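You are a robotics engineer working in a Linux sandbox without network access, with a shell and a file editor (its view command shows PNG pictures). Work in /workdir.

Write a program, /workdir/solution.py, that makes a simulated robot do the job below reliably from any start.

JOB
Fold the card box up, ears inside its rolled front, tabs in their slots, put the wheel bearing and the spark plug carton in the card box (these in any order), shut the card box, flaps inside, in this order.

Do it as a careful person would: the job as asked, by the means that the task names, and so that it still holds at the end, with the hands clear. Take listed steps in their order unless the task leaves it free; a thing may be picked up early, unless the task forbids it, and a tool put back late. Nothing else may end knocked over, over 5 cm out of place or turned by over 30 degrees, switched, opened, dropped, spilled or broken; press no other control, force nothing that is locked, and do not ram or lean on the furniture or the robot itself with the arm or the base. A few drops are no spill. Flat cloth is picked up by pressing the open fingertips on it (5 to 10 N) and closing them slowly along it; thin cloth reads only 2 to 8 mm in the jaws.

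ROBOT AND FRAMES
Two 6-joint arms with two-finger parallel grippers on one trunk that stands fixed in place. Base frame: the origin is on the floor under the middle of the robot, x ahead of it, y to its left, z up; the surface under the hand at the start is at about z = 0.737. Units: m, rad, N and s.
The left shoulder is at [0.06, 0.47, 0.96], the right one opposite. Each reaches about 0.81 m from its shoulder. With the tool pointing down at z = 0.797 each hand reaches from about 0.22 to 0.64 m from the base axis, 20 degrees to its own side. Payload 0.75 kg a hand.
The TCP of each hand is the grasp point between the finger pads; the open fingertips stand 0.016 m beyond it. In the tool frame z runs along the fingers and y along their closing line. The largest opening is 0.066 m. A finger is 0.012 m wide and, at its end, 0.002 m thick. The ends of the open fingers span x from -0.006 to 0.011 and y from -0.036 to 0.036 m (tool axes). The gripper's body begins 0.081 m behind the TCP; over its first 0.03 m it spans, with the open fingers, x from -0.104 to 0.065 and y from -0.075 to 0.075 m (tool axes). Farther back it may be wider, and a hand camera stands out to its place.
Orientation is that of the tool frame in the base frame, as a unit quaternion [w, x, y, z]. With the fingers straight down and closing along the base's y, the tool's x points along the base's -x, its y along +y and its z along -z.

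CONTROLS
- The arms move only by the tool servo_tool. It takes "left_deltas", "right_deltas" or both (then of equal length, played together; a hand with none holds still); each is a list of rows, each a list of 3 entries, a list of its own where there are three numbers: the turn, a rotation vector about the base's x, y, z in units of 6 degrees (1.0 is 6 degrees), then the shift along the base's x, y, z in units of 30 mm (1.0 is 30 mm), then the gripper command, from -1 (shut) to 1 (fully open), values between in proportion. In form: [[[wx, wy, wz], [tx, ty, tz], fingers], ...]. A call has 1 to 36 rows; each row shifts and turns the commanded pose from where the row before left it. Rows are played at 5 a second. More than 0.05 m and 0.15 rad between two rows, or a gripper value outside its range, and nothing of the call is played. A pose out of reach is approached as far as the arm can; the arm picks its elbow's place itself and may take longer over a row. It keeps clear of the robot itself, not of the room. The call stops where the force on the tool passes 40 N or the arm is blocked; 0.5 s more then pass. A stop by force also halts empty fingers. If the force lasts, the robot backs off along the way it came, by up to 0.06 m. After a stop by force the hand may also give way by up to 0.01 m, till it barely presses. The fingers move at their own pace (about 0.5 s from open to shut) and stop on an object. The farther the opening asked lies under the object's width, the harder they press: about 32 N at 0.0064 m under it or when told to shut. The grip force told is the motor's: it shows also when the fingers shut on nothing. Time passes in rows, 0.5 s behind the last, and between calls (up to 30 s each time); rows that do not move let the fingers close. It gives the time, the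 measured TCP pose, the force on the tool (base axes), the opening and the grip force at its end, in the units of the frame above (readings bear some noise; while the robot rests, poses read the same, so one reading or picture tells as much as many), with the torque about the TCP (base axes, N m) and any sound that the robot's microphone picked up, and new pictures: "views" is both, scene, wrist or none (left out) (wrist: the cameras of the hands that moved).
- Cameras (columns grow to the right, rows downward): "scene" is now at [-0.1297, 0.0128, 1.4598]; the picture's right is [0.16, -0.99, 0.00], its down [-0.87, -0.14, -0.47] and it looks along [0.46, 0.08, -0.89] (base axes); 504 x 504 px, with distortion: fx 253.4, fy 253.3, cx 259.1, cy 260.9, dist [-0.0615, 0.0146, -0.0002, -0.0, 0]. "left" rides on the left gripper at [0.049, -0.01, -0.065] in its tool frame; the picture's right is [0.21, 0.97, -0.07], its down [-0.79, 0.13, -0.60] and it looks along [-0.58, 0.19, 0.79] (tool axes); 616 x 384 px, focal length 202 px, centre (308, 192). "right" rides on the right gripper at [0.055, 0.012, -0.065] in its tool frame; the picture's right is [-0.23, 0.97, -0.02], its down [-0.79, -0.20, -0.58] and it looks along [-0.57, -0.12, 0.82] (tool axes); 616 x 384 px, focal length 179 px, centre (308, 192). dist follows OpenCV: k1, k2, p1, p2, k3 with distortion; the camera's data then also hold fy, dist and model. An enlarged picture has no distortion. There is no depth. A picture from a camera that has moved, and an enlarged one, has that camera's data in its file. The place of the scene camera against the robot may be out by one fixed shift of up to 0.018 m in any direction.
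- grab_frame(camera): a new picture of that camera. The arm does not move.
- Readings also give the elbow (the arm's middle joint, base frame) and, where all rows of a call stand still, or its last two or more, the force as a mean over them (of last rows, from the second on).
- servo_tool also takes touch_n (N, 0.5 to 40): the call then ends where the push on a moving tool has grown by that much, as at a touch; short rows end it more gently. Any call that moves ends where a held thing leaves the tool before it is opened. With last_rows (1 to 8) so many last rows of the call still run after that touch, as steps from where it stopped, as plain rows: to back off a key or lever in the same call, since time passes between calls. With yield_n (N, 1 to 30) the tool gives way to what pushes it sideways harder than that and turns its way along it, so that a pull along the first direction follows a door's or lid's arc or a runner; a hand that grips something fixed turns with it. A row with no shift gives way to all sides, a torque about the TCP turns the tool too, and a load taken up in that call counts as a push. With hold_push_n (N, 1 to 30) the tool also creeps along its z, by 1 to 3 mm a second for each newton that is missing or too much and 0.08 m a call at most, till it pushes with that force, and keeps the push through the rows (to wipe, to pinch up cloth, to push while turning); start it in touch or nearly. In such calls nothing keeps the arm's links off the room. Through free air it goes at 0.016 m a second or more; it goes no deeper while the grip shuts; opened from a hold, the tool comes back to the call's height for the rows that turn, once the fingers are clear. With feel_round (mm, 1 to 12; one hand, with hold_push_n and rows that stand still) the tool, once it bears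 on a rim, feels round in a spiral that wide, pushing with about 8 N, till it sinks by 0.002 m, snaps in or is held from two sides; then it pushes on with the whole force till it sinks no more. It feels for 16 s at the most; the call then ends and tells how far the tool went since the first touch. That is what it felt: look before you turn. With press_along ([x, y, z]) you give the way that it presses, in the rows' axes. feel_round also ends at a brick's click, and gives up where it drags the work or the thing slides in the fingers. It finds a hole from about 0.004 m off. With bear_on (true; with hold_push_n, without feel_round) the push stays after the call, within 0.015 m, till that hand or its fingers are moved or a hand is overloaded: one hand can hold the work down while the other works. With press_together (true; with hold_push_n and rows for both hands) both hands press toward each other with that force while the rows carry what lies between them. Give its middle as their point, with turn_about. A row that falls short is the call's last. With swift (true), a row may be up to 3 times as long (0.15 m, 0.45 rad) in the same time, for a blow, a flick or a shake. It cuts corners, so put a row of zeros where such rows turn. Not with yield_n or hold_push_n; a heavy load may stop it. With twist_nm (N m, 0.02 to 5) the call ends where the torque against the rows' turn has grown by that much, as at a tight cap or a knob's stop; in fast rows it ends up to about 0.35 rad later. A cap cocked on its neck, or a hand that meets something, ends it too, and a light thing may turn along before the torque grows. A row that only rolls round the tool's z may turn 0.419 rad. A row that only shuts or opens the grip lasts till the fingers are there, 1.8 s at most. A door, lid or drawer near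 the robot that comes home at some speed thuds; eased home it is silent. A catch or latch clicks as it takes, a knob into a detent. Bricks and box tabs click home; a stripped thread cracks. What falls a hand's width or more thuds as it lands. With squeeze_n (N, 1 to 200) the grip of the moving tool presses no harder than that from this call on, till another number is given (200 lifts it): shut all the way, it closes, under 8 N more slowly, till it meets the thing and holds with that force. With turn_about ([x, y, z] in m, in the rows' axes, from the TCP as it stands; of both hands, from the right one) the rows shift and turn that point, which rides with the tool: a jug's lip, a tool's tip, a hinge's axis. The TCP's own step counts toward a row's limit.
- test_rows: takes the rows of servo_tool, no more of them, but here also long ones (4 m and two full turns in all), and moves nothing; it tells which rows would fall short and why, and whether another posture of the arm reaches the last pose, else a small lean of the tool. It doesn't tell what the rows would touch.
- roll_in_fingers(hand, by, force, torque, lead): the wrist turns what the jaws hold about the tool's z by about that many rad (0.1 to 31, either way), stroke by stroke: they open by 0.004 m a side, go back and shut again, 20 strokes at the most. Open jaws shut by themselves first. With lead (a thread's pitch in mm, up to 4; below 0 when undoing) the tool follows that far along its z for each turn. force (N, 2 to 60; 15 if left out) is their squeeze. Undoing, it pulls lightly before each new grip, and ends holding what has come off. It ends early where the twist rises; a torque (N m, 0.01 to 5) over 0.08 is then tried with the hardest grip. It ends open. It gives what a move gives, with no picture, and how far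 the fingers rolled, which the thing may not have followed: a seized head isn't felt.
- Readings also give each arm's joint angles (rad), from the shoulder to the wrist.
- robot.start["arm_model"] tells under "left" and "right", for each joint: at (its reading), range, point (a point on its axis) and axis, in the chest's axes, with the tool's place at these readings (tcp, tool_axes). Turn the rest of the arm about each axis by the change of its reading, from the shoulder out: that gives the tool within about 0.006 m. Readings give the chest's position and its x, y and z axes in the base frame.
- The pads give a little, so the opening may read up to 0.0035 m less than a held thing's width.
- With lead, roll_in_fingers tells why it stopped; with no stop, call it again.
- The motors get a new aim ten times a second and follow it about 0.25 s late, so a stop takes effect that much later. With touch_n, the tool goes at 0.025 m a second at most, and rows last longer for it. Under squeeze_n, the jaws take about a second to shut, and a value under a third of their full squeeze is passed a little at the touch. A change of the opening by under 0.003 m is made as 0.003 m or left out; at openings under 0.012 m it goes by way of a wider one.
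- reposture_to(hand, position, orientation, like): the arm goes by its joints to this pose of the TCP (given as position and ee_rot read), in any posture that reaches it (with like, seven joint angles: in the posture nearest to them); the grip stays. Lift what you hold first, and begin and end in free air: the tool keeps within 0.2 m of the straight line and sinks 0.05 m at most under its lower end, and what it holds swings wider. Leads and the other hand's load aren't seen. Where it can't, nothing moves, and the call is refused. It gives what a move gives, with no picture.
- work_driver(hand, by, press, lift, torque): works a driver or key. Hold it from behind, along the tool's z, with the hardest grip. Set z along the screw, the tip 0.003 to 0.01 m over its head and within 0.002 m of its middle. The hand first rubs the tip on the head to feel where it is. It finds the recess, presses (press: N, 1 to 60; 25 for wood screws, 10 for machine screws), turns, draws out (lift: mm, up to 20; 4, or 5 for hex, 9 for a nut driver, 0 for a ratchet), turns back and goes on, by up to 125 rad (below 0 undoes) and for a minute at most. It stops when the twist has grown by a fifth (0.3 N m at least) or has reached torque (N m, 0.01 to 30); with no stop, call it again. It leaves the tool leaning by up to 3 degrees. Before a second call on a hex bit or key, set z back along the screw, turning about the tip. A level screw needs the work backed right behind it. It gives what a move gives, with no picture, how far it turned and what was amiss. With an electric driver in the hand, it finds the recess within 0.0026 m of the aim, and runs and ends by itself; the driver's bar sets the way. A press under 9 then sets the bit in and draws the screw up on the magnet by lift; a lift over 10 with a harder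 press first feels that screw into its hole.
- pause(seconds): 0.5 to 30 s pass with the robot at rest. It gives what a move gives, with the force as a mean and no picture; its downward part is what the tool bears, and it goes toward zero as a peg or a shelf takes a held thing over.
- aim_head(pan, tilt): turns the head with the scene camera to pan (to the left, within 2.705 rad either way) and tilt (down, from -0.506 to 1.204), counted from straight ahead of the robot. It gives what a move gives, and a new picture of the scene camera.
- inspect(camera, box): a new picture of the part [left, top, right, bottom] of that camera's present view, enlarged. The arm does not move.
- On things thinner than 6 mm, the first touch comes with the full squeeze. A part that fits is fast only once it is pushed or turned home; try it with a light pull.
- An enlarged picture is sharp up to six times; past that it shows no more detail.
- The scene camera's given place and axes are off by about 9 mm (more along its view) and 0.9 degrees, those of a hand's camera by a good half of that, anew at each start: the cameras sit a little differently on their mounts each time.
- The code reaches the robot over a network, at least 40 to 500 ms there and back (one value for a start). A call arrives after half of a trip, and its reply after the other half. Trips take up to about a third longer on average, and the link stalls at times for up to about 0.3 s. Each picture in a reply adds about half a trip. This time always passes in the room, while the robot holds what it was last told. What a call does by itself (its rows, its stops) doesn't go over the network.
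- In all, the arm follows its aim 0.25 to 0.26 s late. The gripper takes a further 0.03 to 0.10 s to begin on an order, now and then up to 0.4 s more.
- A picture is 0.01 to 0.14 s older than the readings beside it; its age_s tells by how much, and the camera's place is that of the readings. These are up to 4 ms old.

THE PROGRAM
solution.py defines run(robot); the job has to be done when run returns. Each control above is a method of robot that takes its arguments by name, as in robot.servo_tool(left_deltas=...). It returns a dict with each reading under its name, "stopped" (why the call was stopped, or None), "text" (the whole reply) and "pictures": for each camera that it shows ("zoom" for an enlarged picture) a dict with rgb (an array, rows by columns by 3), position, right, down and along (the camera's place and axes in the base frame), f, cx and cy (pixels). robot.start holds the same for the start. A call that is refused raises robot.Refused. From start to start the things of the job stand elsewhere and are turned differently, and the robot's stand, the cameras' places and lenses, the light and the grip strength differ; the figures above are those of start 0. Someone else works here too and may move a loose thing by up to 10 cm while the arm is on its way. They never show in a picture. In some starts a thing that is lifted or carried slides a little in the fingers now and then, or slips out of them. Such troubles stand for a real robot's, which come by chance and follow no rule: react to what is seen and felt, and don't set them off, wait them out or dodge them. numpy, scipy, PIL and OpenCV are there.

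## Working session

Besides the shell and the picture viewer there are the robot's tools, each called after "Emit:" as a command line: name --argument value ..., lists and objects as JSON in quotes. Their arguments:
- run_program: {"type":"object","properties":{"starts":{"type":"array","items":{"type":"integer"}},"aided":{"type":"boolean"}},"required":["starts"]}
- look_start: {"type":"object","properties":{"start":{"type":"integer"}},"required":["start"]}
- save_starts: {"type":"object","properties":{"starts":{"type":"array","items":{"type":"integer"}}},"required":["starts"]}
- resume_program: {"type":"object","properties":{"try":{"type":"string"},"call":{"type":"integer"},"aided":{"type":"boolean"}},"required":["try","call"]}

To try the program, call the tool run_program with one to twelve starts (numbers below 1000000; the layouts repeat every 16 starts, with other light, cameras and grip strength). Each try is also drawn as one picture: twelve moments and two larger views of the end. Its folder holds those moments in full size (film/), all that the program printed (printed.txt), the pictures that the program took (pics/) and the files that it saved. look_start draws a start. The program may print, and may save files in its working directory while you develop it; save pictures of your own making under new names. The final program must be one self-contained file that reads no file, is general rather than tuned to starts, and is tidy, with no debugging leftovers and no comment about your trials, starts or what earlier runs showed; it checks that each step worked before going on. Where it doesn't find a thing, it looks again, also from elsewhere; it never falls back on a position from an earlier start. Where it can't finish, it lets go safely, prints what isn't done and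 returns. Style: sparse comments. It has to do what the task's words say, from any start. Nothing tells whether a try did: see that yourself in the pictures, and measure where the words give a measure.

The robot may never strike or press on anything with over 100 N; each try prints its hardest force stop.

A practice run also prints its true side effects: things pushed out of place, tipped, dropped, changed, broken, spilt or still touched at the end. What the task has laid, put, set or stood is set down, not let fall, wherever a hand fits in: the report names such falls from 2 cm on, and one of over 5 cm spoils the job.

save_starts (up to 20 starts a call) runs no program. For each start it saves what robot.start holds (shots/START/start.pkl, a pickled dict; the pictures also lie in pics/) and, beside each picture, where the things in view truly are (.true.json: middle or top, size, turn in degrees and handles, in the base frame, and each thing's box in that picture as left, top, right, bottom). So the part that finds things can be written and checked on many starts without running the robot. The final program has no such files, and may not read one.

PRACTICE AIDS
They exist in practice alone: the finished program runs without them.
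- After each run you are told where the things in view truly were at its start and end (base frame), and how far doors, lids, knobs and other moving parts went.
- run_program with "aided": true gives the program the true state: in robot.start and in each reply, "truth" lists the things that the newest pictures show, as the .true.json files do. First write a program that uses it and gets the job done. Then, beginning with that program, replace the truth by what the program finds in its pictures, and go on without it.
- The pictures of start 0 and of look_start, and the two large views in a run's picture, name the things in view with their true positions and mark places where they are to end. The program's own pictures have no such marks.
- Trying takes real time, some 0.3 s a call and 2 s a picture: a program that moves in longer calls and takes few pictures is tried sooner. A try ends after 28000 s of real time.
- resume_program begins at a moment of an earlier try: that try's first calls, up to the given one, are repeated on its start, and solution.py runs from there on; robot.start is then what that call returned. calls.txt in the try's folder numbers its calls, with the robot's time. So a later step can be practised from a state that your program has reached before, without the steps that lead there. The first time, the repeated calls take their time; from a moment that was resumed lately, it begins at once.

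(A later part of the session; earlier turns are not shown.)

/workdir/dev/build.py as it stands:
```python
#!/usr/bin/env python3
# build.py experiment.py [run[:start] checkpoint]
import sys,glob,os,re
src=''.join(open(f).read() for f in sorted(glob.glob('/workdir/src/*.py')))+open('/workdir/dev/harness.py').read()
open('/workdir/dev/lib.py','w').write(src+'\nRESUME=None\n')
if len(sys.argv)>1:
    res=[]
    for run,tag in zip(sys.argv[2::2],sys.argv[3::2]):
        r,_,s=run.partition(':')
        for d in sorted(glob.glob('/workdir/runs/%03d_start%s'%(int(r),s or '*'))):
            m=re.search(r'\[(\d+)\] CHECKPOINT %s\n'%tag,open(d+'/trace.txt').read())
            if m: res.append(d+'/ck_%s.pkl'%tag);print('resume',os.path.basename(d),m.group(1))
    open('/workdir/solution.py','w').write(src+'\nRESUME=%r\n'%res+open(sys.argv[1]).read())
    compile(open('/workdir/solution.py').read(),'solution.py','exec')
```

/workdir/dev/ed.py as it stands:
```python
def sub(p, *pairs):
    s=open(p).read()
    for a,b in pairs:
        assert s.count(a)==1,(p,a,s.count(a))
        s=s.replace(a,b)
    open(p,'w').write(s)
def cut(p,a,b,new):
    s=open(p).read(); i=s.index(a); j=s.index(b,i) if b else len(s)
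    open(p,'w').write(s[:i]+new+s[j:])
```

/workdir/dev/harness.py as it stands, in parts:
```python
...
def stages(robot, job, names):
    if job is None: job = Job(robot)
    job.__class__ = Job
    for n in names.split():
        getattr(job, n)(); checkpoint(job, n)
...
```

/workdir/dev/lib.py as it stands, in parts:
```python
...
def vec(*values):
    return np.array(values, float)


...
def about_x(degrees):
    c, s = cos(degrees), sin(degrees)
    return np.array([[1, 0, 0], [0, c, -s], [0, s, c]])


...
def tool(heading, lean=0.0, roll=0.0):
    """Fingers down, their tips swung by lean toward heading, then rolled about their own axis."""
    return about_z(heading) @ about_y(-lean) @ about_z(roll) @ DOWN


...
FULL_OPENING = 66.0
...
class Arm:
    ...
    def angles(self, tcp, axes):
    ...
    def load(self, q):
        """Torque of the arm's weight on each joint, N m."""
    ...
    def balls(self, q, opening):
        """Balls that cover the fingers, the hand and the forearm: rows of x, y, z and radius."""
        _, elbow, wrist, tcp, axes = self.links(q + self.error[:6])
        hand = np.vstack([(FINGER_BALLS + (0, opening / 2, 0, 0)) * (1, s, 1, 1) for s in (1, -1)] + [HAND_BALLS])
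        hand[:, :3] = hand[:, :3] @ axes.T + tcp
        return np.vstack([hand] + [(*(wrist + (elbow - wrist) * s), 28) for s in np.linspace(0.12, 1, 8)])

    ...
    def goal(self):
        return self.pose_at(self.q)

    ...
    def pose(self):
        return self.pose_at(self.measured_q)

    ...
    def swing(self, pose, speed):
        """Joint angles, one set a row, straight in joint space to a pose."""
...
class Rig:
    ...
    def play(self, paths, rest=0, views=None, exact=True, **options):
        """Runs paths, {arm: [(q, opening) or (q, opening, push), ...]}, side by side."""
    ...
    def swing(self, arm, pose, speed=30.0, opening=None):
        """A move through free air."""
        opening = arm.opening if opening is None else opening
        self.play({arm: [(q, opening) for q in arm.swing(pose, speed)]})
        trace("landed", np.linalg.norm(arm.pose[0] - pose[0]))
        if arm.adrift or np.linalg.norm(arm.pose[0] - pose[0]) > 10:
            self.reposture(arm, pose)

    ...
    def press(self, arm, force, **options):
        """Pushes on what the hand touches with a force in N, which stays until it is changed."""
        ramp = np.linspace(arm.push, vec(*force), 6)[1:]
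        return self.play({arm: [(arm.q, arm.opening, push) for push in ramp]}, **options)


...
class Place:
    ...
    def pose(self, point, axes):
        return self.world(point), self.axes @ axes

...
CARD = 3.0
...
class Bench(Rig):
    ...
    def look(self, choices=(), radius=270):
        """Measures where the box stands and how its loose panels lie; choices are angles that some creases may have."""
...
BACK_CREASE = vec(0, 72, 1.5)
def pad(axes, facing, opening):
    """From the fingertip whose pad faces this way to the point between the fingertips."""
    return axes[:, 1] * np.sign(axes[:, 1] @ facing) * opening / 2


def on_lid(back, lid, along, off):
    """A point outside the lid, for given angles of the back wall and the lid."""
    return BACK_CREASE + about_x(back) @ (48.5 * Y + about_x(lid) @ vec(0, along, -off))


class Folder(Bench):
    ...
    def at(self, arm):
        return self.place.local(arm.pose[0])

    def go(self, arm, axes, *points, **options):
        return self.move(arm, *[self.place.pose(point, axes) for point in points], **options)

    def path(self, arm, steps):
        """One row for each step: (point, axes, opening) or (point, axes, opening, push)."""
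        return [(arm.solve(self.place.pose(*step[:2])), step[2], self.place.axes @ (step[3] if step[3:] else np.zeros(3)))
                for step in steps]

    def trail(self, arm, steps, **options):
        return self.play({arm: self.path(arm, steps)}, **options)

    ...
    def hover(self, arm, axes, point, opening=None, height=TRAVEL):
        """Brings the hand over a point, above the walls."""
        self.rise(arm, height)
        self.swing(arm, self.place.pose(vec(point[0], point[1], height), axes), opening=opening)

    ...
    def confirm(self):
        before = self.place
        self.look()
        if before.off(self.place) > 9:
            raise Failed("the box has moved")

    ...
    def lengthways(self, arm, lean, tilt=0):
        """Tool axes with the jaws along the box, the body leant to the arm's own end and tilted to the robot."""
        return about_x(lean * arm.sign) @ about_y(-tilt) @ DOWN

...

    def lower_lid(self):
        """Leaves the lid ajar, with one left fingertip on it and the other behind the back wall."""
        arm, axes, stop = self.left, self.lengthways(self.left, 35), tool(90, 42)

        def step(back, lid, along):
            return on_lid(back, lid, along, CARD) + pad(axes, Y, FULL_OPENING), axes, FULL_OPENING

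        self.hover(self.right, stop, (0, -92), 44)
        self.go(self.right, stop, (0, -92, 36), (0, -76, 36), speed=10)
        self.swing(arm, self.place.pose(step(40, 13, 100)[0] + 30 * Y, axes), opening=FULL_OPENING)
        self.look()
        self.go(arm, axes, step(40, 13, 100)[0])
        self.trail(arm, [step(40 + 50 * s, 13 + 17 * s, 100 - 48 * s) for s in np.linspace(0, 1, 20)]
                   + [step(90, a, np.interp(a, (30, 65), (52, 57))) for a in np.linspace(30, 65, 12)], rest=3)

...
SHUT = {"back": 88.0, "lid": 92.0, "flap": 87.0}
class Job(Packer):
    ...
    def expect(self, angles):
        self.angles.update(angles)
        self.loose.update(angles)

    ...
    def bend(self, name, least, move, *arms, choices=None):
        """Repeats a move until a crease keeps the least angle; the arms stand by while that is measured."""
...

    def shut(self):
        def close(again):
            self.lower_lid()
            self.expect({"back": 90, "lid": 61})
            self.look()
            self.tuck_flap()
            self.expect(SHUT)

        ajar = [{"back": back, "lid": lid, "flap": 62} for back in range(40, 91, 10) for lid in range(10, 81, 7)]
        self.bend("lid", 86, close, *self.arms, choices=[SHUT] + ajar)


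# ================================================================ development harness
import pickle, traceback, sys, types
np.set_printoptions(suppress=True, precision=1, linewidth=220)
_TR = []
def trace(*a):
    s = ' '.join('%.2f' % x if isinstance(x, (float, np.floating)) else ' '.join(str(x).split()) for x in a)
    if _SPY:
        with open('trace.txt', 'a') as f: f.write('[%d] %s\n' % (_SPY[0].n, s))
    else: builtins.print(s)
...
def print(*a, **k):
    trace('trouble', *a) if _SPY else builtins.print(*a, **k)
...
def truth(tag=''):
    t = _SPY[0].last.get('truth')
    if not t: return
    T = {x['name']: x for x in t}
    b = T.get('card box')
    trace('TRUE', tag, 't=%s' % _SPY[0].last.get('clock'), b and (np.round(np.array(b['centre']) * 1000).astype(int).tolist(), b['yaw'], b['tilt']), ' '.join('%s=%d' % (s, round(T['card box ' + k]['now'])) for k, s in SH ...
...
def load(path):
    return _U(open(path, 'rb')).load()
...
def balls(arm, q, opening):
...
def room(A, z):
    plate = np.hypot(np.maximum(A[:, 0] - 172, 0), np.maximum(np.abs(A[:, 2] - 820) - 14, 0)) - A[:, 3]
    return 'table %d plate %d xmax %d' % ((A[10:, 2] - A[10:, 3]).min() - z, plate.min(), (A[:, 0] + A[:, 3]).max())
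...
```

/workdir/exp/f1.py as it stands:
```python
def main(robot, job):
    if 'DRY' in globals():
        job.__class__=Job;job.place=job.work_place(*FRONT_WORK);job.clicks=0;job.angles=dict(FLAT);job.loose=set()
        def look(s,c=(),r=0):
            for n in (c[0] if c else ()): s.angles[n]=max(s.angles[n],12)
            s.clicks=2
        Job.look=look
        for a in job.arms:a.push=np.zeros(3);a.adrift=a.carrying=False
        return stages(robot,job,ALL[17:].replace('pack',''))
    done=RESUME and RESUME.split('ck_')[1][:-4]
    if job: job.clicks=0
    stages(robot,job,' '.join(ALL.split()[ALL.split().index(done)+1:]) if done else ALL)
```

```bash
cd /workdir && python3 - <<'E'
import sys; sys.path.insert(0,'dev')
from ed import *
cut('src/40_fold.py',"    def lower_lid",None,'''    def astride(self, back, height, lean, opening=FULL_OPENING, push=(0, 0, 0)):
        """A step for the left hand with one fingertip behind the back wall and the other over the lid."""
        axes = self.lengthways(self.left, lean)
        return BACK_CREASE + about_x(back) @ vec(0, height, -1) + pad(axes, -Y, opening), axes, opening, vec(*push)

    def lower_lid(self):
        """Leaves the lid ajar with its wings inside, under the left hand; the right hand backs the box."""
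        arm, axes, stop = self.left, self.lengthways(self.left, 35), tool(90, 42)

        def step(back, lid, along):
            return on_lid(back, lid, along, CARD) + pad(axes, Y, FULL_OPENING), axes, FULL_OPENING

        if self.angles["lid"] < 32:
            steps = [step(40 + 50 * s, 13 + 17 * s, 100 - 48 * s) for s in np.linspace(0, 1, 20)] \\
                + [step(90, a, np.interp(a, (30, 65), (52, 57))) for a in np.linspace(30, 65, 12)]
        else:
            # Pushed any farther, a lid that is bent already would catch its wings on the back ears.
            steps = [self.astride(a, 38, 57, 0) for a in np.linspace(35, 90, 18)] \\
                + [self.astride(90, 42, 57, opening, -4 * Y) for opening in np.linspace(0, FULL_OPENING, 8)] \\
                + [self.astride(90, 42 - 5 * s, 57 - 22 * s, push=-4 * Y) for s in np.linspace(0, 1, 12)]
        self.hover(self.right, stop, (0, -92), 44)
        self.go(self.right, stop, (0, -92, 36), (0, -76, 36), speed=10)
        self.swing(arm, self.place.pose(steps[0][0] + vec(0, 30, 10), steps[0][1]), opening=steps[0][2])
        self.confirm()
        self.go(arm, steps[0][1], steps[0][0])
        self.trail(arm, steps, rest=3)

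    def tuck_flap(self, angle):
        """Bends the flap in and lowers it behind the front wall, then presses the lid level.

        The flap's spring is what keeps the box shut, so it is bent no farther than it needs to be.
        """
        left, right, axes = self.left, self.right, tool(90, 42)

        def both(lid, flap, short=0.0):
            force = np.interp(flap, (58, 100), (0, 5))
            point = on_lid(90, lid, 133.8, 0) + about_x(90 + lid + flap) @ vec(0, np.interp(lid, (71.5, 78), (30, 17)), -CARD / 2)
            return (self.astride(90, np.interp(lid, (63, 78), (36.5, 40)), np.interp(lid, (63, 76), (35, 20)), push=(0, -0.8 * force, -2)),
                    (point + vec(0, short - 3.7, -3.3), axes, 44, force * about_x(90 + lid + flap)[:, 2]))

        def together(steps):
            self.play({arm: self.path(arm, own) for arm, own in zip(self.arms, zip(*steps))}, rest=2)

        self.go(right, axes, (0, -100, max(self.at(right)[2], 50)), (0, -100, 110), (0, -86, 104), speed=12)
        self.go(left, *both(64, 35)[0][1::-1], speed=2)
        together([both(64 + 2 * s, 35 + (angle - 39) * s) for s in np.linspace(0, 1, 18)])
        truth("flap in")
        lag = [(arm.goal[0] - arm.pose[0]) @ self.place.axes[:, 1] for arm in self.arms]
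        trace("note lag", lag[0], lag[1])
        together([both(lid, angle - np.interp(lid, (66, 68, 73, 78), (4, 0, 0, 8)), np.clip(lag[1] - lag[0], -3, 5))
                  for lid in np.linspace(66, 78, 11)])
        truth("flap down")
        self.press(right, (0, 0, 0))
        self.go(right, axes, (0, -80, 70), (0, -75, 105), (0, -45, 100), (0, -45, 88), speed=10)
        self.go(right, axes, (0, -48, 53), speed=3, rest=24)
        truth("pressed")
        self.go(right, axes, (0, -48, 95), (0, -110, 110), speed=15)

    def leave_lid(self):
        self.press(self.left, (0, 0, 0))
        self.go(self.left, self.lengthways(self.left, 20), *(self.at(self.left) + [(0, 12, 8), (0, 30, 60)]), speed=6)
''')
cut('src/60_job.py',"    def shut",None,'''    def shut(self):
        def close(again):
            self.lower_lid()
            self.expect({"back": 90, "lid": 61})
            self.look()
            for angle in (105, 110, 116):
                self.tuck_flap(angle)
                self.expect(SHUT)
                self.look([SHUT] + [{"back": 88, "lid": lid, "flap": 54} for lid in (70, 74, 78, 82)])
                trace("note tucked", angle, round(self.angles["lid"]), round(self.angles["flap"]))
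                if self.angles["flap"] > 75:
                    break
            self.leave_lid()

        ajar = [{"back": back, "lid": lid, "flap": 62} for back in range(40, 91, 10) for lid in range(10, 81, 7)]
        self.bend("lid", 86, close, *self.arms, choices=[SHUT] + ajar)
''')
E
python3 dev/build.py exp/f1.py 47:0 position && python3 dev/dry.py | cut -c1-130 | tail -4; python3 dev/build.py exp/f1.py 51 pack; python3 - <<'E'
import sys; sys.path.insert(0,'/workdir/dev')
from lib import *
n,job=load('/workdir/runs/051_start4/ck_pack.pkl')
for a in ((35,38,57,0),(90,38,57,0),(90,42,57,66),(90,37,35,66)):
    s=job.astride(*a); q=job.path(job.left,[s])[0][0]; print(q,room(balls(job.left,q,a[3]),job.place.origin[2]), (job.left.balls(q,a[3])[10:]@(0,0,1,-1)).min()-job.place.origin[2])
E
```

```text
resume 047_start0 92
![116] fold<fold<sides rows 13 gap (96, 17, 10) plate 103 table 26 xmax 602 l sh<63 el>44 wr 74..77 roll -67..-66 dq 1
![298] fold_ear<fold<back_ears rows 6 gap (11, 17, 14) plate 73 table 59 xmax 465 l sh<37 el>96 wr 28..29 roll -70..-70 dq 1
![299] fold_ear<fold<back_ears rows 6 gap (15, 17, 14) plate 90 table 65 xmax 465 l sh<36 el>96 wr 30..33 roll -69..-64 dq 0
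dry done, 871 s
resume 051_start3 505
resume 051_start4 495
resume 051_start5 516
[ 29.3  42.2 105.5  93.6  46.8 -51. ] table 10 plate 175 xmax 523 12.34990610061675
[ 33.   41.1 102.3  92.9  44.5 -45.4] table 27 plate 174 xmax 521 29.401395358975265
[ 35.1  37.6 100.6  89.4  43.3 -38.1] table 59 plate 177 xmax 521 61.087240602458564
[41.9 37.3 89.5 46.9 36.8  6. ] table 92 plate 177 xmax 518 92.92450669257494
```

Emit:
resume_program --try "051_start4" --call 495 --aided true

```text
start 4: the program ran to its end; ended at 1095 s after 23 calls; force stops 0; side effects: none; picture: runs/053_start4/film.png
truly, at the start (base frame, m): card box middle [0.429, 0.053, 0.75], turned 9.0 degrees; wheel bearing middle [0.288, -0.159, 0.758], turned -100.0 degrees; card box inside top [0.429, 0.055, 0.752], turned 9.0 degrees; spark plug carton middle [0.452, -0.195, 0.759], turned -25.0 degrees; card box left back ear middle [0.31, 0.13, 0.75], turned to 0.0 degrees (shut 90.0, open 0.0); card box left side middle [0.325, 0.036, 0.75], turned to -0.0 degrees (shut 90.0, open 0.0); card box back wall middle [0.414, 0.148, 0.75], turned to -0.0 degrees (shut 90.0, open 0.0); card box left lid wing middle [0.305, 0.225, 0.75], turned to 0.0 degrees (shut 90.0, open 0.0); card box lid middle [0.399, 0.237, 0.75], turned to -0.0 degrees (shut 90.0, open 0.0); card box left front ear middle [0.341, -0.06, 0.75], turned to -0.0 degrees (shut 90.0, open 0.0); card box front wall middle [0.444, -0.041, 0.75], turned to -0.0 degrees (shut 90.0, open 0.0); card box inner wall middle [0.453, -0.095, 0.75], turned to 0.0 degrees (shut 90.0, open 0.0); card box right back ear middle [0.518, 0.164, 0.75], turned to 0.0 degrees (shut 90.0, open 0.0); card box right side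 middle [0.533, 0.07, 0.75], turned to -0.0 degrees (shut 90.0, open 0.0); blue fuse middle [0.473, -0.405, 0.777], turned -82.0 degrees; card box wall top middle [0.449, -0.068, 0.75], turned to -0.0 degrees (shut 90.0, open 0.0)
truly, at the end (base frame, m): card box middle [0.397, -0.025, 0.75], turned -4.0 degrees; card box wall top middle [0.393, -0.094, 0.799], turned to 81.0 degrees (shut 90.0, open 0.0); card box front wall middle [0.392, -0.097, 0.774], turned to 89.5 degrees (shut 90.0, open 0.0); card box inner wall middle [0.393, -0.09, 0.776], turned to 98.1 degrees (shut 90.0, open 0.0); card box lid flap middle [0.393, -0.085, 0.778], turned to 86.8 degrees (shut 90.0, open 0.0); card box lid middle [0.397, -0.018, 0.798], turned to 92.9 degrees (shut 90.0, open 0.0); card box right side middle [0.479, -0.031, 0.774], turned to 89.2 degrees (shut 90.0, open 0.0); card box left lid wing middle [0.322, -0.016, 0.78], turned to 94.7 degrees (shut 90.0, open 0.0); card box left side middle [0.316, -0.02, 0.774], turned to 90.1 degrees (shut 90.0, open 0.0); card box back wall middle [0.402, 0.047, 0.774], turned to 87.4 degrees (shut 90.0, open 0.0); blue fuse middle [0.473, -0.405, 0.777], turned -82.0 degrees; green fuse middle [0.533, -0.396, 0.777], turned -82.0 degrees; red fuse middle [0.48, -0.451, 0.777], turned -82.0 degrees; orange fuse middle [0.594, -0.387, 0.777], turned -82.0 degrees; yellow fuse middle [0.54, -0.442, 0.777], turned -82.0 degrees; fuse rack middle [0.567, -0.414, 0.76], turned -82.0 degrees
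truly, parts that move: card box left back ear turns from 90 (shut) to 0 (open) degrees: 0 at the start, 0 to 93.6 on the way, 89.4 at the end; card box left side turns from 90 (shut) to 0 (open) degrees: -0 at the start, -0 to 90.2 on the way, 90.1 at the end; card box back wall turns from 90 (shut) to 0 (open) degrees: -0 at the start, -0 to 90.7 on the way, 87.4 at the end; card box left lid wing turns from 90 (shut) to 0 (open) degrees: 0 at the start, 0 to 95.1 on the way, 94.7 at the end; card box lid turns from 90 (shut) to 0 (open) degrees: -0 at the start, -0 to 92.9 on the way, 92.9 at the end; card box left front ear turns from 90 (shut) to 0 (open) degrees: -0 at the start, -0 to 89.6 on the way, 89.6 at the end; card box front wall turns from 90 (shut) to 0 (open) degrees: -0 at the start, -0 to 89.5 on the way, 89.5 at the end; card box inner wall turns from 90 (shut) to 0 (open) degrees: 0 at the start, 0 to 98.1 on the way, 98.1 at the end
```

```bash
cd /workdir && ./t | cut -c1-150 | head -40
```

```text
== 053_start4 04_18:13
499 look 398 -17 750 -3 0 nS=90 fS=89 nBE=93 fBE=95 FW=90 WT=81 IW=98 BW=45 LID=15 nW=95 fW=99 FL=57
502 look 398 -18 750 -4 0 BW=91 LID=62
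505 flap in 398 -20 750 -4 0 BW=86 LID=76 FL=90
505 note lag 1.08 0.86
506 flap down 399 -19 750 -4 0 nBE=89 fBE=89 LID=85 FL=92
509 pressed 397 -24 750 -4 0 LID=92 FL=87
511 note tucked 105 94 87
518 look 397 -25 750 -4 0
518 SEEN 0.58 2.4 0.2 0.4 LID+5
518 bent LID 98
518 CHECKPOINT shut
518 end
```

```bash
cd /workdir && python3 - <<'E'
import sys; sys.path.insert(0,'dev')
from ed import *
sub('src/40_fold.py',("np.interp(lid, (63, 76), (35, 20)), push=(0, -0.8 * force, -2)),","np.interp(lid, (63, 77), (35, 18))),"),
("together([both(64 + 2 * s, 35 + (angle - 39) * s) for s in np.linspace(0, 1, 18)])","together([both(64, flap) for flap in np.linspace(35, angle - 4, 18)])"),
("(66, 68, 73, 78)","(64, 68, 73, 78)"),("np.linspace(66, 78, 11)","np.linspace(64, 78, 12)"),
("on_lid(90, lid, 133.8, 0)","on_lid(90, lid, 133.8, 0)"))
E
cat > exp/f2.py <<'E'
def main(robot, job):
    job.clicks=0
    t=Job.tuck_flap; N=[0]
    def tuck(s,a):
        N[0]+=1; t(s,75 if N[0]<4 else a)
    Job.tuck_flap=tuck
    stages(robot,job,'shut')
E
python3 dev/build.py exp/f2.py 51 pack
```

```text
resume 051_start3 505
resume 051_start4 495
resume 051_start5 516
```

Emit:
resume_program --try "051_start4" --call 495 --aided true

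```text
start 4: the program ran to its end; ended at 1237 s after 76 calls; force stops 0; side effects: none; picture: runs/054_start4/film.png
truly, at the start (base frame, m): card box middle [0.429, 0.053, 0.75], turned 9.0 degrees; wheel bearing middle [0.288, -0.159, 0.758], turned -100.0 degrees; card box inside top [0.429, 0.055, 0.752], turned 9.0 degrees; spark plug carton middle [0.452, -0.195, 0.759], turned -25.0 degrees; card box left back ear middle [0.31, 0.13, 0.75], turned to 0.0 degrees (shut 90.0, open 0.0); card box left side middle [0.325, 0.036, 0.75], turned to -0.0 degrees (shut 90.0, open 0.0); card box back wall middle [0.414, 0.148, 0.75], turned to -0.0 degrees (shut 90.0, open 0.0); card box left lid wing middle [0.305, 0.225, 0.75], turned to 0.0 degrees (shut 90.0, open 0.0); card box lid middle [0.399, 0.237, 0.75], turned to -0.0 degrees (shut 90.0, open 0.0); card box left front ear middle [0.341, -0.06, 0.75], turned to -0.0 degrees (shut 90.0, open 0.0); card box front wall middle [0.444, -0.041, 0.75], turned to -0.0 degrees (shut 90.0, open 0.0); card box inner wall middle [0.453, -0.095, 0.75], turned to 0.0 degrees (shut 90.0, open 0.0); card box right back ear middle [0.518, 0.164, 0.75], turned to 0.0 degrees (shut 90.0, open 0.0); card box right side middle [0.533, 0.07, 0.75], turned to -0.0 degrees (shut 90.0, open 0.0); blue fuse middle [0.473, -0.405, 0.777], turned -82.0 degrees; card box wall top middle [0.449, -0.068, 0.75], turned to -0.0 degrees (shut 90.0, open 0.0)
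truly, at the end (base frame, m): card box middle [0.397, -0.018, 0.75], turned -2.0 degrees; card box wall top middle [0.394, -0.087, 0.799], turned to 81.3 degrees (shut 90.0, open 0.0); card box front wall middle [0.394, -0.09, 0.774], turned to 89.5 degrees (shut 90.0, open 0.0); card box inner wall middle [0.394, -0.083, 0.776], turned to 97.8 degrees (shut 90.0, open 0.0); card box lid flap middle [0.394, -0.079, 0.778], turned to 87.0 degrees (shut 90.0, open 0.0); card box lid middle [0.397, -0.011, 0.798], turned to 92.7 degrees (shut 90.0, open 0.0); card box right side middle [0.478, -0.021, 0.774], turned to 89.2 degrees (shut 90.0, open 0.0); card box left lid wing middle [0.321, -0.011, 0.78], turned to 94.4 degrees (shut 90.0, open 0.0); card box left side middle [0.315, -0.015, 0.774], turned to 90.1 degrees (shut 90.0, open 0.0); card box back wall middle [0.399, 0.054, 0.774], turned to 87.4 degrees (shut 90.0, open 0.0); blue fuse middle [0.473, -0.405, 0.777], turned -82.0 degrees; green fuse middle [0.533, -0.396, 0.777], turned -82.0 degrees; orange fuse middle [0.594, -0.387, 0.777], turned -82.0 degrees; red fuse middle [0.48, -0.451, 0.777], turned -82.0 degrees; fuse rack middle [0.567, -0.414, 0.76], turned -82.0 degrees; yellow fuse middle [0.54, -0.442, 0.777], turned -82.0 degrees
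truly, parts that move: card box left back ear turns from 90 (shut) to 0 (open) degrees: 0 at the start, 0 to 93.9 on the way, 89.4 at the end; card box left side turns from 90 (shut) to 0 (open) degrees: -0 at the start, -0 to 90.2 on the way, 90.1 at the end; card box back wall turns from 90 (shut) to 0 (open) degrees: -0 at the start, -0 to 90.7 on the way, 87.4 at the end; card box left lid wing turns from 90 (shut) to 0 (open) degrees: 0 at the start, 0 to 95.1 on the way, 94.4 at the end; card box lid turns from 90 (shut) to 0 (open) degrees: -0 at the start, -0 to 92.7 on the way, 92.7 at the end; card box left front ear turns from 90 (shut) to 0 (open) degrees: -0 at the start, -0 to 89.6 on the way, 89.6 at the end; card box front wall turns from 90 (shut) to 0 (open) degrees: -0 at the start, -0 to 90.5 on the way, 89.5 at the end; card box inner wall turns from 90 (shut) to 0 (open) degrees: 0 at the start, 0 to 98.9 on the way, 97.8 at the end
```

```bash
cd /workdir && ./t | cut -c1-150 | head -50
```

```text
== 054_start4 04_18:18
499 look 398 -18 750 -3 0 nS=90 fS=89 nBE=93 fBE=95 FW=90 WT=81 IW=98 BW=45 LID=15 nW=95 fW=99 FL=57
502 look 398 -18 750 -4 0 BW=91 LID=61
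505 flap in 398 -21 750 -4 0 LID=64 FL=67
505 note lag 1.53 0.99
506 flap down LID=76
509 pressed LID=86 FL=25
511 look BW=87 LID=82 FL=42
511 SEEN 0.65 2.7 0.7 0.2
511 note tucked 105 82 42
514 flap in 398 -23 750 -4 0 BW=90 LID=67 FL=58
514 note lag 2.43 1.10
515 flap down LID=79 FL=54
518 pressed LID=86 FL=26
520 look LID=81 FL=42
520 note tucked 110 82 42
523 flap in 399 -26 750 -4 0 LID=68 FL=58
523 note lag 2.07 1.55
524 flap down LID=79 FL=54
527 pressed LID=86 FL=26
529 look 399 -26 750 -5 0 LID=81 FL=41
529 note tucked 116 82 41
536 look 398 -26 750 -5 0 nBE=91 fBE=88 BW=52 LID=52
536 bent LID 51
547 look 395 -14 750 -1 0
551 look 395 -13 750 -2 0
555 look 396 -16 751 -2 0 nBE=94 fBE=96 BW=91 LID=62
555 SEEN 0.59 2.6 0.6 0.3
558 flap in 396 -23 750 -2 0 nBE=89 fBE=89 BW=84 LID=70 FL=103
558 note lag 4.06 0.11
559 flap down 397 -18 750 -2 0 BW=86 LID=84 FL=92
562 pressed LID=92 FL=87
564 look BW=88
564 note tucked 105 95 87
571 bent LID 92
571 CHECKPOINT shut
571 end
```

```bash
cd /workdir && python3 dev/build.py exp/f1.py
```

```text
(no output)
```

Emit:
run_program --starts '[2,6,10,12,13,14]' --aided true

```text
start 2: the program ran to its end; ended at 1287 s after 516 calls; force stops 0; side effects: none; picture: runs/055_start2/film.png
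truly, at the start (base frame, m): card box middle [0.493, 0.07, 0.746], turned -16.0 degrees; wheel bearing middle [0.31, -0.064, 0.754], turned -93.0 degrees; card box inside top [0.494, 0.072, 0.747], turned -16.0 degrees; spark plug carton middle [0.575, -0.124, 0.755], turned 33.0 degrees; card box left side middle [0.392, 0.1, 0.746], turned to -0.0 degrees (shut 90.0, open 0.0); card box inner wall middle [0.452, -0.074, 0.746], turned to 0.0 degrees (shut 90.0, open 0.0); card box left front ear middle [0.365, 0.006, 0.746], turned to -0.0 degrees (shut 90.0, open 0.0); card box wall top middle [0.46, -0.048, 0.746], turned to -0.0 degrees (shut 90.0, open 0.0); card box front wall middle [0.467, -0.022, 0.746], turned to -0.0 degrees (shut 90.0, open 0.0); card box left back ear middle [0.418, 0.191, 0.746], turned to 0.0 degrees (shut 90.0, open 0.0); card box right front ear middle [0.568, -0.052, 0.746], turned to -0.0 degrees (shut 90.0, open 0.0); green fuse middle [0.524, -0.349, 0.77], turned -57.0 degrees; card box back wall middle [0.52, 0.163, 0.746], turned to -0.0 degrees (shut 90.0, open 0.0); blue fuse middle [0.477, -0.379, 0.77], turned -57.0 degrees; orange fuse middle [0.571, -0.318, 0.77], turned -57.0 degrees; card box left lid wing middle [0.454, 0.279, 0.746], turned to 0.0 degrees (shut 90.0, open 0.0)
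truly, at the end (base frame, m): card box middle [0.386, -0.013, 0.746], turned 3.0 degrees; spark plug carton middle [0.425, -0.003, 0.758], turned 93.0 degrees; card box wall top middle [0.389, -0.081, 0.795], turned to 81.7 degrees (shut 90.0, open 0.0); card box front wall middle [0.39, -0.084, 0.77], turned to 89.5 degrees (shut 90.0, open 0.0); card box lid flap middle [0.389, -0.073, 0.775], turned to 87.2 degrees (shut 90.0, open 0.0); card box inner wall middle [0.389, -0.077, 0.771], turned to 97.4 degrees (shut 90.0, open 0.0); card box lid middle [0.386, -0.006, 0.794], turned to 92.4 degrees (shut 90.0, open 0.0); card box right side middle [0.468, -0.009, 0.77], turned to 89.2 degrees (shut 90.0, open 0.0); card box left lid wing middle [0.311, -0.012, 0.776], turned to 96.3 degrees (shut 90.0, open 0.0); card box left side middle [0.304, -0.017, 0.77], turned to 89.6 degrees (shut 90.0, open 0.0); card box back wall middle [0.383, 0.06, 0.77], turned to 87.4 degrees (shut 90.0, open 0.0); green fuse middle [0.524, -0.349, 0.77], turned -57.0 degrees; blue fuse middle [0.477, -0.379, 0.77], turned -57.0 degrees; fuse rack middle [0.559, -0.351, 0.755], turned -57.0 degrees; yellow fuse middle [0.547, -0.384, 0.77], turned -57.0 degrees; brown fuse middle [0.594, -0.354, 0.77], turned -57.0 degrees
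truly, parts that move: card box left side turns from 90 (shut) to 0 (open) degrees: -0 at the start, -0 to 146.5 on the way, 89.6 at the end; card box inner wall turns from 90 (shut) to 0 (open) degrees: 0 at the start, 0 to 109.2 on the way, 97.4 at the end; card box left front ear turns from 90 (shut) to 0 (open) degrees: -0 at the start, -27.9 to 154.3 on the way, 89.6 at the end; card box wall top turns from 90 (shut) to 0 (open) degrees: -0 at the start, -0.2 to 97.8 on the way, 81.7 at the end; card box front wall turns from 90 (shut) to 0 (open) degrees: -0 at the start, -0 to 90.5 on the way, 89.5 at the end; card box left back ear turns from 90 (shut) to 0 (open) degrees: 0 at the start, -27.9 to 157.4 on the way, 89.4 at the end; card box right front ear turns from 90 (shut) to 0 (open) degrees: -0 at the start, -26.6 to 151.4 on the way, 89.6 at the end; card box back wall turns from 90 (shut) to 0 (open) degrees: -0 at the start, -1.7 to 90.7 on the way, 87.4 at the end

start 6: the program ran to its end; ended at 1215 s after 528 calls; force stops 0; side effects: none; picture: runs/055_start6/film.png
truly, at the start (base frame, m): card box middle [0.383, 0.074, 0.749], turned -29.0 degrees; wheel bearing middle [0.314, -0.143, 0.757], turned 21.0 degrees; card box inside top [0.384, 0.075, 0.75], turned -29.0 degrees; spark plug carton middle [0.451, -0.157, 0.758], turned 18.0 degrees; card box left side middle [0.29, 0.125, 0.749], turned to -0.0 degrees (shut 90.0, open 0.0); card box left back ear middle [0.337, 0.208, 0.749], turned to 0.0 degrees (shut 90.0, open 0.0); card box back wall middle [0.429, 0.158, 0.749], turned to -0.0 degrees (shut 90.0, open 0.0); card box inner wall middle [0.31, -0.057, 0.749], turned to 0.0 degrees (shut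 90.0, open 0.0); card box left front ear middle [0.243, 0.04, 0.749], turned to -0.0 degrees (shut 90.0, open 0.0); card box front wall middle [0.336, -0.01, 0.749], turned to -0.0 degrees (shut 90.0, open 0.0); card box wall top middle [0.323, -0.034, 0.749], turned to -0.0 degrees (shut 90.0, open 0.0); card box right front ear middle [0.428, -0.062, 0.749], turned to -0.0 degrees (shut 90.0, open 0.0); card box left lid wing middle [0.391, 0.286, 0.749], turned to 0.0 degrees (shut 90.0, open 0.0); card box right side middle [0.475, 0.023, 0.749], turned to -0.0 degrees (shut 90.0, open 0.0); card box lid middle [0.473, 0.237, 0.749], turned to -0.0 degrees (shut 90.0, open 0.0); card box right back ear middle [0.521, 0.106, 0.749], turned to 0.0 degrees (shut 90.0, open 0.0)
truly, at the end (base frame, m): card box middle [0.39, -0.029, 0.749], turned 0.0 degrees; card box inside top [0.39, -0.027, 0.75], turned 0.0 degrees; spark plug carton middle [0.431, -0.024, 0.761], turned 90.0 degrees; card box wall top middle [0.39, -0.097, 0.798], turned to 80.5 degrees (shut 90.0, open 0.0); card box front wall middle [0.39, -0.101, 0.773], turned to 89.5 degrees (shut 90.0, open 0.0); card box inner wall middle [0.39, -0.094, 0.774], turned to 98.5 degrees (shut 90.0, open 0.0); card box lid flap middle [0.39, -0.089, 0.776], turned to 86.7 degrees (shut 90.0, open 0.0); card box lid middle [0.39, -0.022, 0.796], turned to 93.0 degrees (shut 90.0, open 0.0); blue fuse middle [0.532, -0.29, 0.776], turned -92.0 degrees; card box right lid wing middle [0.465, -0.025, 0.778], turned to 95.5 degrees (shut 90.0, open 0.0); card box right side middle [0.472, -0.029, 0.773], turned to 89.3 degrees (shut 90.0, open 0.0); card box left lid wing middle [0.314, -0.024, 0.778], turned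 to 94.5 degrees (shut 90.0, open 0.0); card box left side middle [0.308, -0.029, 0.773], turned to 89.6 degrees (shut 90.0, open 0.0); red fuse middle [0.531, -0.337, 0.776], turned -92.0 degrees; card box back wall middle [0.39, 0.044, 0.773], turned to 87.4 degrees (shut 90.0, open 0.0); card box right back ear middle [0.445, 0.039, 0.773], turned to 89.4 degrees (shut 90.0, open 0.0)
truly, parts that move: card box left side turns from 90 (shut) to 0 (open) degrees: -0 at the start, -0 to 147 on the way, 89.6 at the end; card box left back ear turns from 90 (shut) to 0 (open) degrees: 0 at the start, -29.2 to 158.7 on the way, 89.4 at the end; card box back wall turns from 90 (shut) to 0 (open) degrees: -0 at the start, -1.8 to 90.7 on the way, 87.4 at the end; card box inner wall turns from 90 (shut) to 0 (open) degrees: 0 at the start, 0 to 109.5 on the way, 98.5 at the end; card box left front ear turns from 90 (shut) to 0 (open) degrees: -0 at the start, -29.3 to 150.8 on the way, 89.6 at the end; card box front wall turns from 90 (shut) to 0 (open) degrees: -0 at the start, -0 to 90.5 on the way, 89.5 at the end; card box wall top turns from 90 (shut) to 0 (open) degrees: -0 at the start, -0.2 to 97.5 on the way, 80.5 at the end; card box right front ear turns from 90 (shut) to 0 (open) degrees: -0 at the start, -29.2 to 152.9 on the way, 89.6 at the end

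start 10: the program ran to its end; ended at 1095 s after 518 calls; force stops 0; side effects: none; picture: runs/055_start10/film.png
truly, at the start (base frame, m): card box middle [0.408, 0.125, 0.747], turned 23.0 degrees; wheel bearing middle [0.334, -0.075, 0.754], turned -46.0 degrees; card box inside top [0.407, 0.127, 0.748], turned 23.0 degrees; spark plug carton middle [0.487, -0.104, 0.757], turned -8.0 degrees; card box left front ear middle [0.348, -0.005, 0.747], turned to -0.0 degrees (shut 90.0, open 0.0); card box inner wall middle [0.465, -0.013, 0.747], turned to 0.0 degrees (shut 90.0, open 0.0); card box wall top middle [0.455, 0.012, 0.747], turned to -0.0 degrees (shut 90.0, open 0.0); card box front wall middle [0.445, 0.037, 0.747], turned to -0.0 degrees (shut 90.0, open 0.0); card box left side middle [0.31, 0.085, 0.747], turned to -0.0 degrees (shut 90.0, open 0.0); card box left back ear middle [0.274, 0.173, 0.747], turned to 0.0 degrees (shut 90.0, open 0.0); card box back wall middle [0.371, 0.214, 0.747], turned to -0.0 degrees (shut 90.0, open 0.0); card box left lid wing middle [0.247, 0.264, 0.747], turned to 0.0 degrees (shut 90.0, open 0.0); card box lid middle [0.336, 0.297, 0.747], turned to -0.0 degrees (shut 90.0, open 0.0); blue fuse middle [0.489, -0.317, 0.773], turned -69.0 degrees; card box right front ear middle [0.543, 0.076, 0.747], turned to -0.0 degrees (shut 90.0, open 0.0); green fuse middle [0.546, -0.296, 0.773], turned -69.0 degrees
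truly, at the end (base frame, m): card box middle [0.39, -0.009, 0.747], turned -1.0 degrees; wheel bearing middle [0.369, -0.008, 0.757], turned -44.0 degrees; card box inside top [0.39, -0.007, 0.748], turned -1.0 degrees; spark plug carton middle [0.431, -0.003, 0.76], turned 89.0 degrees; card box lid flap middle [0.394, 0.158, 0.912], turned to 55.4 degrees (shut 90.0, open 0.0); card box lid middle [0.393, 0.131, 0.838], turned to 13.5 degrees (shut 90.0, open 0.0); card box left lid wing middle [0.318, 0.119, 0.85], turned to 95.8 degrees (shut 90.0, open 0.0); card box right lid wing middle [0.467, 0.116, 0.85], turned to 97.6 degrees (shut 90.0, open 0.0); card box back wall middle [0.392, 0.079, 0.764], turned to 45.1 degrees (shut 90.0, open 0.0); card box left back ear middle [0.337, 0.059, 0.771], turned to 92.6 degrees (shut 90.0, open 0.0); card box right back ear middle [0.447, 0.056, 0.771], turned to 94.5 degrees (shut 90.0, open 0.0); card box left side middle [0.308, -0.007, 0.771], turned to 89.9 degrees (shut 90.0, open 0.0); card box right side middle [0.472, -0.011, 0.771], turned to 88.6 degrees (shut 90.0, open 0.0); blue fuse middle [0.489, -0.317, 0.773], turned -69.0 degrees; red fuse middle [0.506, -0.36, 0.773], turned -69.0 degrees; card box wall top middle [0.388, -0.078, 0.796], turned to 79.0 degrees (shut 90.0, open 0.0)
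truly, parts that move: card box left front ear turns from 90 (shut) to 0 (open) degrees: -0 at the start, -27.9 to 152.8 on the way, 89.6 at the end; card box inner wall turns from 90 (shut) to 0 (open) degrees: 0 at the start, 0 to 108.2 on the way, 100 at the end; card box wall top turns from 90 (shut) to 0 (open) degrees: -0 at the start, -0.2 to 97.9 on the way, 79 at the end; card box front wall turns from 90 (shut) to 0 (open) degrees: -0 at the start, -0.3 to 90.6 on the way, 89.5 at the end; card box left side turns from 90 (shut) to 0 (open) degrees: -0 at the start, -0 to 146.7 on the way, 89.9 at the end; card box left back ear turns from 90 (shut) to 0 (open) degrees: 0 at the start, -27.9 to 157.5 on the way, 92.6 at the end; card box back wall turns from 90 (shut) to 0 (open) degrees: -0 at the start, -2.2 to 90.6 on the way, 45.1 at the end; card box left lid wing turns from 90 (shut) to 0 (open) degrees: 0 at the start, 0 to 160.7 on the way, 95.8 at the end

start 12: the program ran to its end; ended at 1212 s after 516 calls; force stops 0; side effects: none; picture: runs/055_start12/film.png
truly, at the start (base frame, m): card box middle [0.394, 0.09, 0.749], turned -7.0 degrees; wheel bearing middle [0.288, -0.126, 0.756], turned -68.0 degrees; card box inside top [0.395, 0.092, 0.751], turned -7.0 degrees; spark plug carton middle [0.56, -0.132, 0.758], turned -9.0 degrees; card box left side middle [0.29, 0.104, 0.749], turned to -0.0 degrees (shut 90.0, open 0.0); card box left back ear middle [0.302, 0.198, 0.749], turned to 0.0 degrees (shut 90.0, open 0.0); card box back wall middle [0.407, 0.185, 0.749], turned to -0.0 degrees (shut 90.0, open 0.0); card box left front ear middle [0.277, 0.007, 0.749], turned to -0.0 degrees (shut 90.0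, open 0.0); card box front wall middle [0.382, -0.005, 0.749], turned to -0.0 degrees (shut 90.0, open 0.0); card box wall top middle [0.379, -0.032, 0.749], turned to -0.0 degrees (shut 90.0, open 0.0); card box inner wall middle [0.375, -0.059, 0.749], turned to 0.0 degrees (shut 90.0, open 0.0); card box right side middle [0.499, 0.076, 0.749], turned to -0.0 degrees (shut 90.0, open 0.0); card box left lid wing middle [0.324, 0.29, 0.749], turned to 0.0 degrees (shut 90.0, open 0.0); card box lid middle [0.418, 0.275, 0.749], turned to -0.0 degrees (shut 90.0, open 0.0); card box right back ear middle [0.511, 0.171, 0.749], turned to 0.0 degrees (shut 90.0, open 0.0); card box right front ear middle [0.487, -0.02, 0.749], turned to -0.0 degrees (shut 90.0, open 0.0)
truly, at the end (base frame, m): card box middle [0.39, -0.025, 0.749], turned 3.0 degrees; card box inside top [0.39, -0.023, 0.751], turned 3.0 degrees; spark plug carton middle [0.432, -0.017, 0.761], turned 93.0 degrees; card box wall top middle [0.393, -0.094, 0.798], turned to 81.2 degrees (shut 90.0, open 0.0); card box front wall middle [0.393, -0.097, 0.774], turned to 89.5 degrees (shut 90.0, open 0.0); card box inner wall middle [0.393, -0.09, 0.775], turned to 97.8 degrees (shut 90.0, open 0.0); card box lid flap middle [0.393, -0.086, 0.774], turned to 86.6 degrees (shut 90.0, open 0.0); card box lid middle [0.39, -0.019, 0.796], turned to 93.3 degrees (shut 90.0, open 0.0); card box right lid wing middle [0.465, -0.018, 0.777], turned to 94.9 degrees (shut 90.0, open 0.0); card box right side middle [0.472, -0.021, 0.774], turned to 89.6 degrees (shut 90.0, open 0.0); card box left lid wing middle [0.315, -0.025, 0.777], turned to 95.4 degrees (shut 90.0, open 0.0); card box left side middle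 [0.309, -0.029, 0.774], turned to 89.6 degrees (shut 90.0, open 0.0); card box back wall middle [0.387, 0.047, 0.774], turned to 88.3 degrees (shut 90.0, open 0.0); card box right back ear middle [0.442, 0.043, 0.774], turned to 96.1 degrees (shut 90.0, open 0.0); card box left back ear middle [0.332, 0.039, 0.774], turned to 93.4 degrees (shut 90.0, open 0.0); blue fuse middle [0.556, -0.364, 0.774], turned -82.0 degrees
truly, parts that move: card box left side turns from 90 (shut) to 0 (open) degrees: -0 at the start, -0 to 146.6 on the way, 89.6 at the end; card box left back ear turns from 90 (shut) to 0 (open) degrees: 0 at the start, -27.9 to 157.6 on the way, 93.4 at the end; card box back wall turns from 90 (shut) to 0 (open) degrees: -0 at the start, -1.3 to 90.7 on the way, 88.3 at the end; card box left front ear turns from 90 (shut) to 0 (open) degrees: -0 at the start, -27.9 to 155.2 on the way, 89.6 at the end; card box front wall turns from 90 (shut) to 0 (open) degrees: -0 at the start, -0.1 to 90.6 on the way, 89.5 at the end; card box wall top turns from 90 (shut) to 0 (open) degrees: -0 at the start, -0.3 to 97.5 on the way, 81.2 at the end; card box inner wall turns from 90 (shut) to 0 (open) degrees: 0 at the start, 0 to 109.3 on the way, 97.8 at the end; card box right side turns from 90 (shut) to 0 (open) degrees: -0 at the start, -0 to 147.1 on the way, 89.6 at the end

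start 13: the program ran to its end; ended at 1251 s after 562 calls; force stops 1, the hardest at 45 N; side effects: none; picture: runs/055_start13/film.png
truly, at the start (base frame, m): card box middle [0.423, 0.108, 0.75], turned -12.0 degrees; wheel bearing middle [0.319, -0.118, 0.757], turned -96.0 degrees; card box inside top [0.423, 0.11, 0.752], turned -12.0 degrees; spark plug carton middle [0.545, -0.145, 0.761], turned 113.0 degrees; card box left side middle [0.319, 0.129, 0.75], turned to -0.0 degrees (shut 90.0, open 0.0); card box left front ear middle [0.3, 0.034, 0.75], turned to -0.0 degrees (shut 90.0, open 0.0); card box front wall middle [0.403, 0.014, 0.75], turned to -0.0 degrees (shut 90.0, open 0.0); card box left back ear middle [0.339, 0.223, 0.75], turned to 0.0 degrees (shut 90.0, open 0.0); card box wall top middle [0.398, -0.013, 0.75], turned to -0.0 degrees (shut 90.0, open 0.0); card box back wall middle [0.442, 0.202, 0.75], turned to -0.0 degrees (shut 90.0, open 0.0); card box inner wall middle [0.392, -0.039, 0.75], turned to 0.0 degrees (shut 90.0, open 0.0); card box right side middle [0.526, 0.086, 0.75], turned to -0.0 degrees (shut 90.0, open 0.0); card box right front ear middle [0.506, -0.009, 0.75], turned to -0.0 degrees (shut 90.0, open 0.0); card box left lid wing middle [0.368, 0.313, 0.75], turned to 0.0 degrees (shut 90.0, open 0.0); card box right back ear middle [0.545, 0.18, 0.75], turned to 0.0 degrees (shut 90.0, open 0.0); card box lid middle [0.461, 0.29, 0.75], turned to -0.0 degrees (shut 90.0, open 0.0)
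truly, at the end (base frame, m): card box middle [0.384, -0.02, 0.75], turned -2.0 degrees; card box inside top [0.384, -0.018, 0.752], turned -2.0 degrees; spark plug carton middle [0.427, -0.018, 0.764], turned 88.0 degrees; card box wall top middle [0.382, -0.089, 0.799], turned to 81.9 degrees (shut 90.0, open 0.0); card box front wall middle [0.382, -0.092, 0.775], turned to 89.5 degrees (shut 90.0, open 0.0); card box inner wall middle [0.382, -0.085, 0.776], turned to 97.2 degrees (shut 90.0, open 0.0); card box lid flap middle [0.382, -0.08, 0.777], turned to 86.3 degrees (shut 90.0, open 0.0); card box lid middle [0.384, -0.013, 0.797], turned to 93.4 degrees (shut 90.0, open 0.0); card box right lid wing middle [0.46, -0.018, 0.779], turned to 94.3 degrees (shut 90.0, open 0.0); card box right side middle [0.466, -0.022, 0.775], turned to 89.3 degrees (shut 90.0, open 0.0); card box left lid wing middle [0.309, -0.013, 0.779], turned to 94.9 degrees (shut 90.0, open 0.0); card box left side middle [0.303, -0.018, 0.775], turned to 90.2 degrees (shut 90.0, open 0.0); card box back wall middle [0.386, 0.053, 0.775], turned to 87.5 degrees (shut 90.0, open 0.0); card box right back ear middle [0.441, 0.047, 0.775], turned to 89.6 degrees (shut 90.0, open 0.0); card box left back ear middle [0.332, 0.05, 0.774], turned to 89.4 degrees (shut 90.0, open 0.0); blue fuse middle [0.476, -0.422, 0.774], turned -71.0 degrees
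truly, parts that move: card box left side turns from 90 (shut) to 0 (open) degrees: -0 at the start, -0 to 146.8 on the way, 90.2 at the end; card box left front ear turns from 90 (shut) to 0 (open) degrees: -0 at the start, -28 to 151.7 on the way, 89.6 at the end; card box front wall turns from 90 (shut) to 0 (open) degrees: -0 at the start, -0 to 90.6 on the way, 89.5 at the end; card box left back ear turns from 90 (shut) to 0 (open) degrees: 0 at the start, -28 to 157.7 on the way, 89.4 at the end; card box wall top turns from 90 (shut) to 0 (open) degrees: -0 at the start, -0.3 to 97.5 on the way, 81.9 at the end; card box back wall turns from 90 (shut) to 0 (open) degrees: -0 at the start, -1.5 to 90.7 on the way, 87.5 at the end; card box inner wall turns from 90 (shut) to 0 (open) degrees: 0 at the start, 0 to 109.3 on the way, 97.2 at the end; card box right side turns from 90 (shut) to 0 (open) degrees: -0 at the start, -0 to 145.1 on the way, 89.3 at the end

start 14: the program ran to its end; ended at 1293 s after 545 calls; force stops 0; side effects: none; picture: runs/055_start14/film.png
truly, at the start (base frame, m): card box middle [0.446, 0.124, 0.74], turned -32.0 degrees; wheel bearing middle [0.314, -0.06, 0.747], turned -119.0 degrees; card box inside top [0.447, 0.126, 0.741], turned -32.0 degrees; spark plug carton middle [0.431, -0.113, 0.75], turned 58.0 degrees; card box left side middle [0.356, 0.18, 0.74], turned to -0.0 degrees (shut 90.0, open 0.0); card box left front ear middle [0.305, 0.097, 0.74], turned to -0.0 degrees (shut 90.0, open 0.0); card box front wall middle [0.395, 0.043, 0.74], turned to -0.0 degrees (shut 90.0, open 0.0); card box left back ear middle [0.407, 0.261, 0.74], turned to 0.0 degrees (shut 90.0, open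 0.0); card box wall top middle [0.381, 0.019, 0.74], turned to -0.0 degrees (shut 90.0, open 0.0); card box inner wall middle [0.367, -0.003, 0.74], turned to 0.0 degrees (shut 90.0, open 0.0); card box back wall middle [0.496, 0.205, 0.74], turned to -0.0 degrees (shut 90.0, open 0.0); card box right side middle [0.536, 0.068, 0.74], turned to -0.0 degrees (shut 90.0, open 0.0); card box right front ear middle [0.484, -0.014, 0.74], turned to -0.0 degrees (shut 90.0, open 0.0); card box left lid wing middle [0.465, 0.335, 0.74], turned to 0.0 degrees (shut 90.0, open 0.0); card box lid middle [0.544, 0.282, 0.74], turned to -0.0 degrees (shut 90.0, open 0.0); card box right back ear middle [0.586, 0.149, 0.74], turned to 0.0 degrees (shut 90.0, open 0.0)
truly, at the end (base frame, m): card box middle [0.388, -0.009, 0.74], turned 2.0 degrees; card box wall top middle [0.39, -0.077, 0.788], turned to 80.3 degrees (shut 90.0, open 0.0); card box front wall middle [0.39, -0.081, 0.764], turned to 89.5 degrees (shut 90.0, open 0.0); card box inner wall middle [0.39, -0.073, 0.765], turned to 98.7 degrees (shut 90.0, open 0.0); card box lid flap middle [0.39, -0.069, 0.765], turned to 85.8 degrees (shut 90.0, open 0.0); card box lid middle [0.388, -0.002, 0.786], turned to 93.9 degrees (shut 90.0, open 0.0); card box right side middle [0.47, -0.006, 0.764], turned to 89.4 degrees (shut 90.0, open 0.0); card box left lid wing middle [0.313, -0.007, 0.768], turned to 95.8 degrees (shut 90.0, open 0.0); card box left side middle [0.306, -0.012, 0.764], turned to 89.7 degrees (shut 90.0, open 0.0); card box back wall middle [0.385, 0.064, 0.764], turned to 87.5 degrees (shut 90.0, open 0.0); red fuse middle [0.538, -0.335, 0.763], turned -97.0 degrees; yellow fuse middle [0.592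, -0.342, 0.763], turned -97.0 degrees; fuse rack middle [0.621, -0.325, 0.748], turned -97.0 degrees; box leaflet middle [0.769, 0.116, 0.871], turned -91.0 degrees; steel flange middle [0.507, 0.678, 0.774], turned -86.0 degrees
truly, parts that move: card box left side turns from 90 (shut) to 0 (open) degrees: -0 at the start, -0 to 146.7 on the way, 89.7 at the end; card box left front ear turns from 90 (shut) to 0 (open) degrees: -0 at the start, -27.9 to 151.2 on the way, 89.6 at the end; card box front wall turns from 90 (shut) to 0 (open) degrees: -0 at the start, -0 to 90.5 on the way, 89.5 at the end; card box left back ear turns from 90 (shut) to 0 (open) degrees: 0 at the start, -27.9 to 157.3 on the way, 89.4 at the end; card box wall top turns from 90 (shut) to 0 (open) degrees: -0 at the start, -0.2 to 97.4 on the way, 80.3 at the end; card box inner wall turns from 90 (shut) to 0 (open) degrees: 0 at the start, 0 to 109.2 on the way, 98.7 at the end; card box back wall turns from 90 (shut) to 0 (open) degrees: -0 at the start, -1.8 to 90.7 on the way, 87.5 at the end; card box right side turns from 90 (shut) to 0 (open) degrees: -0 at the start, -0 to 146.5 on the way, 89.4 at the end
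```

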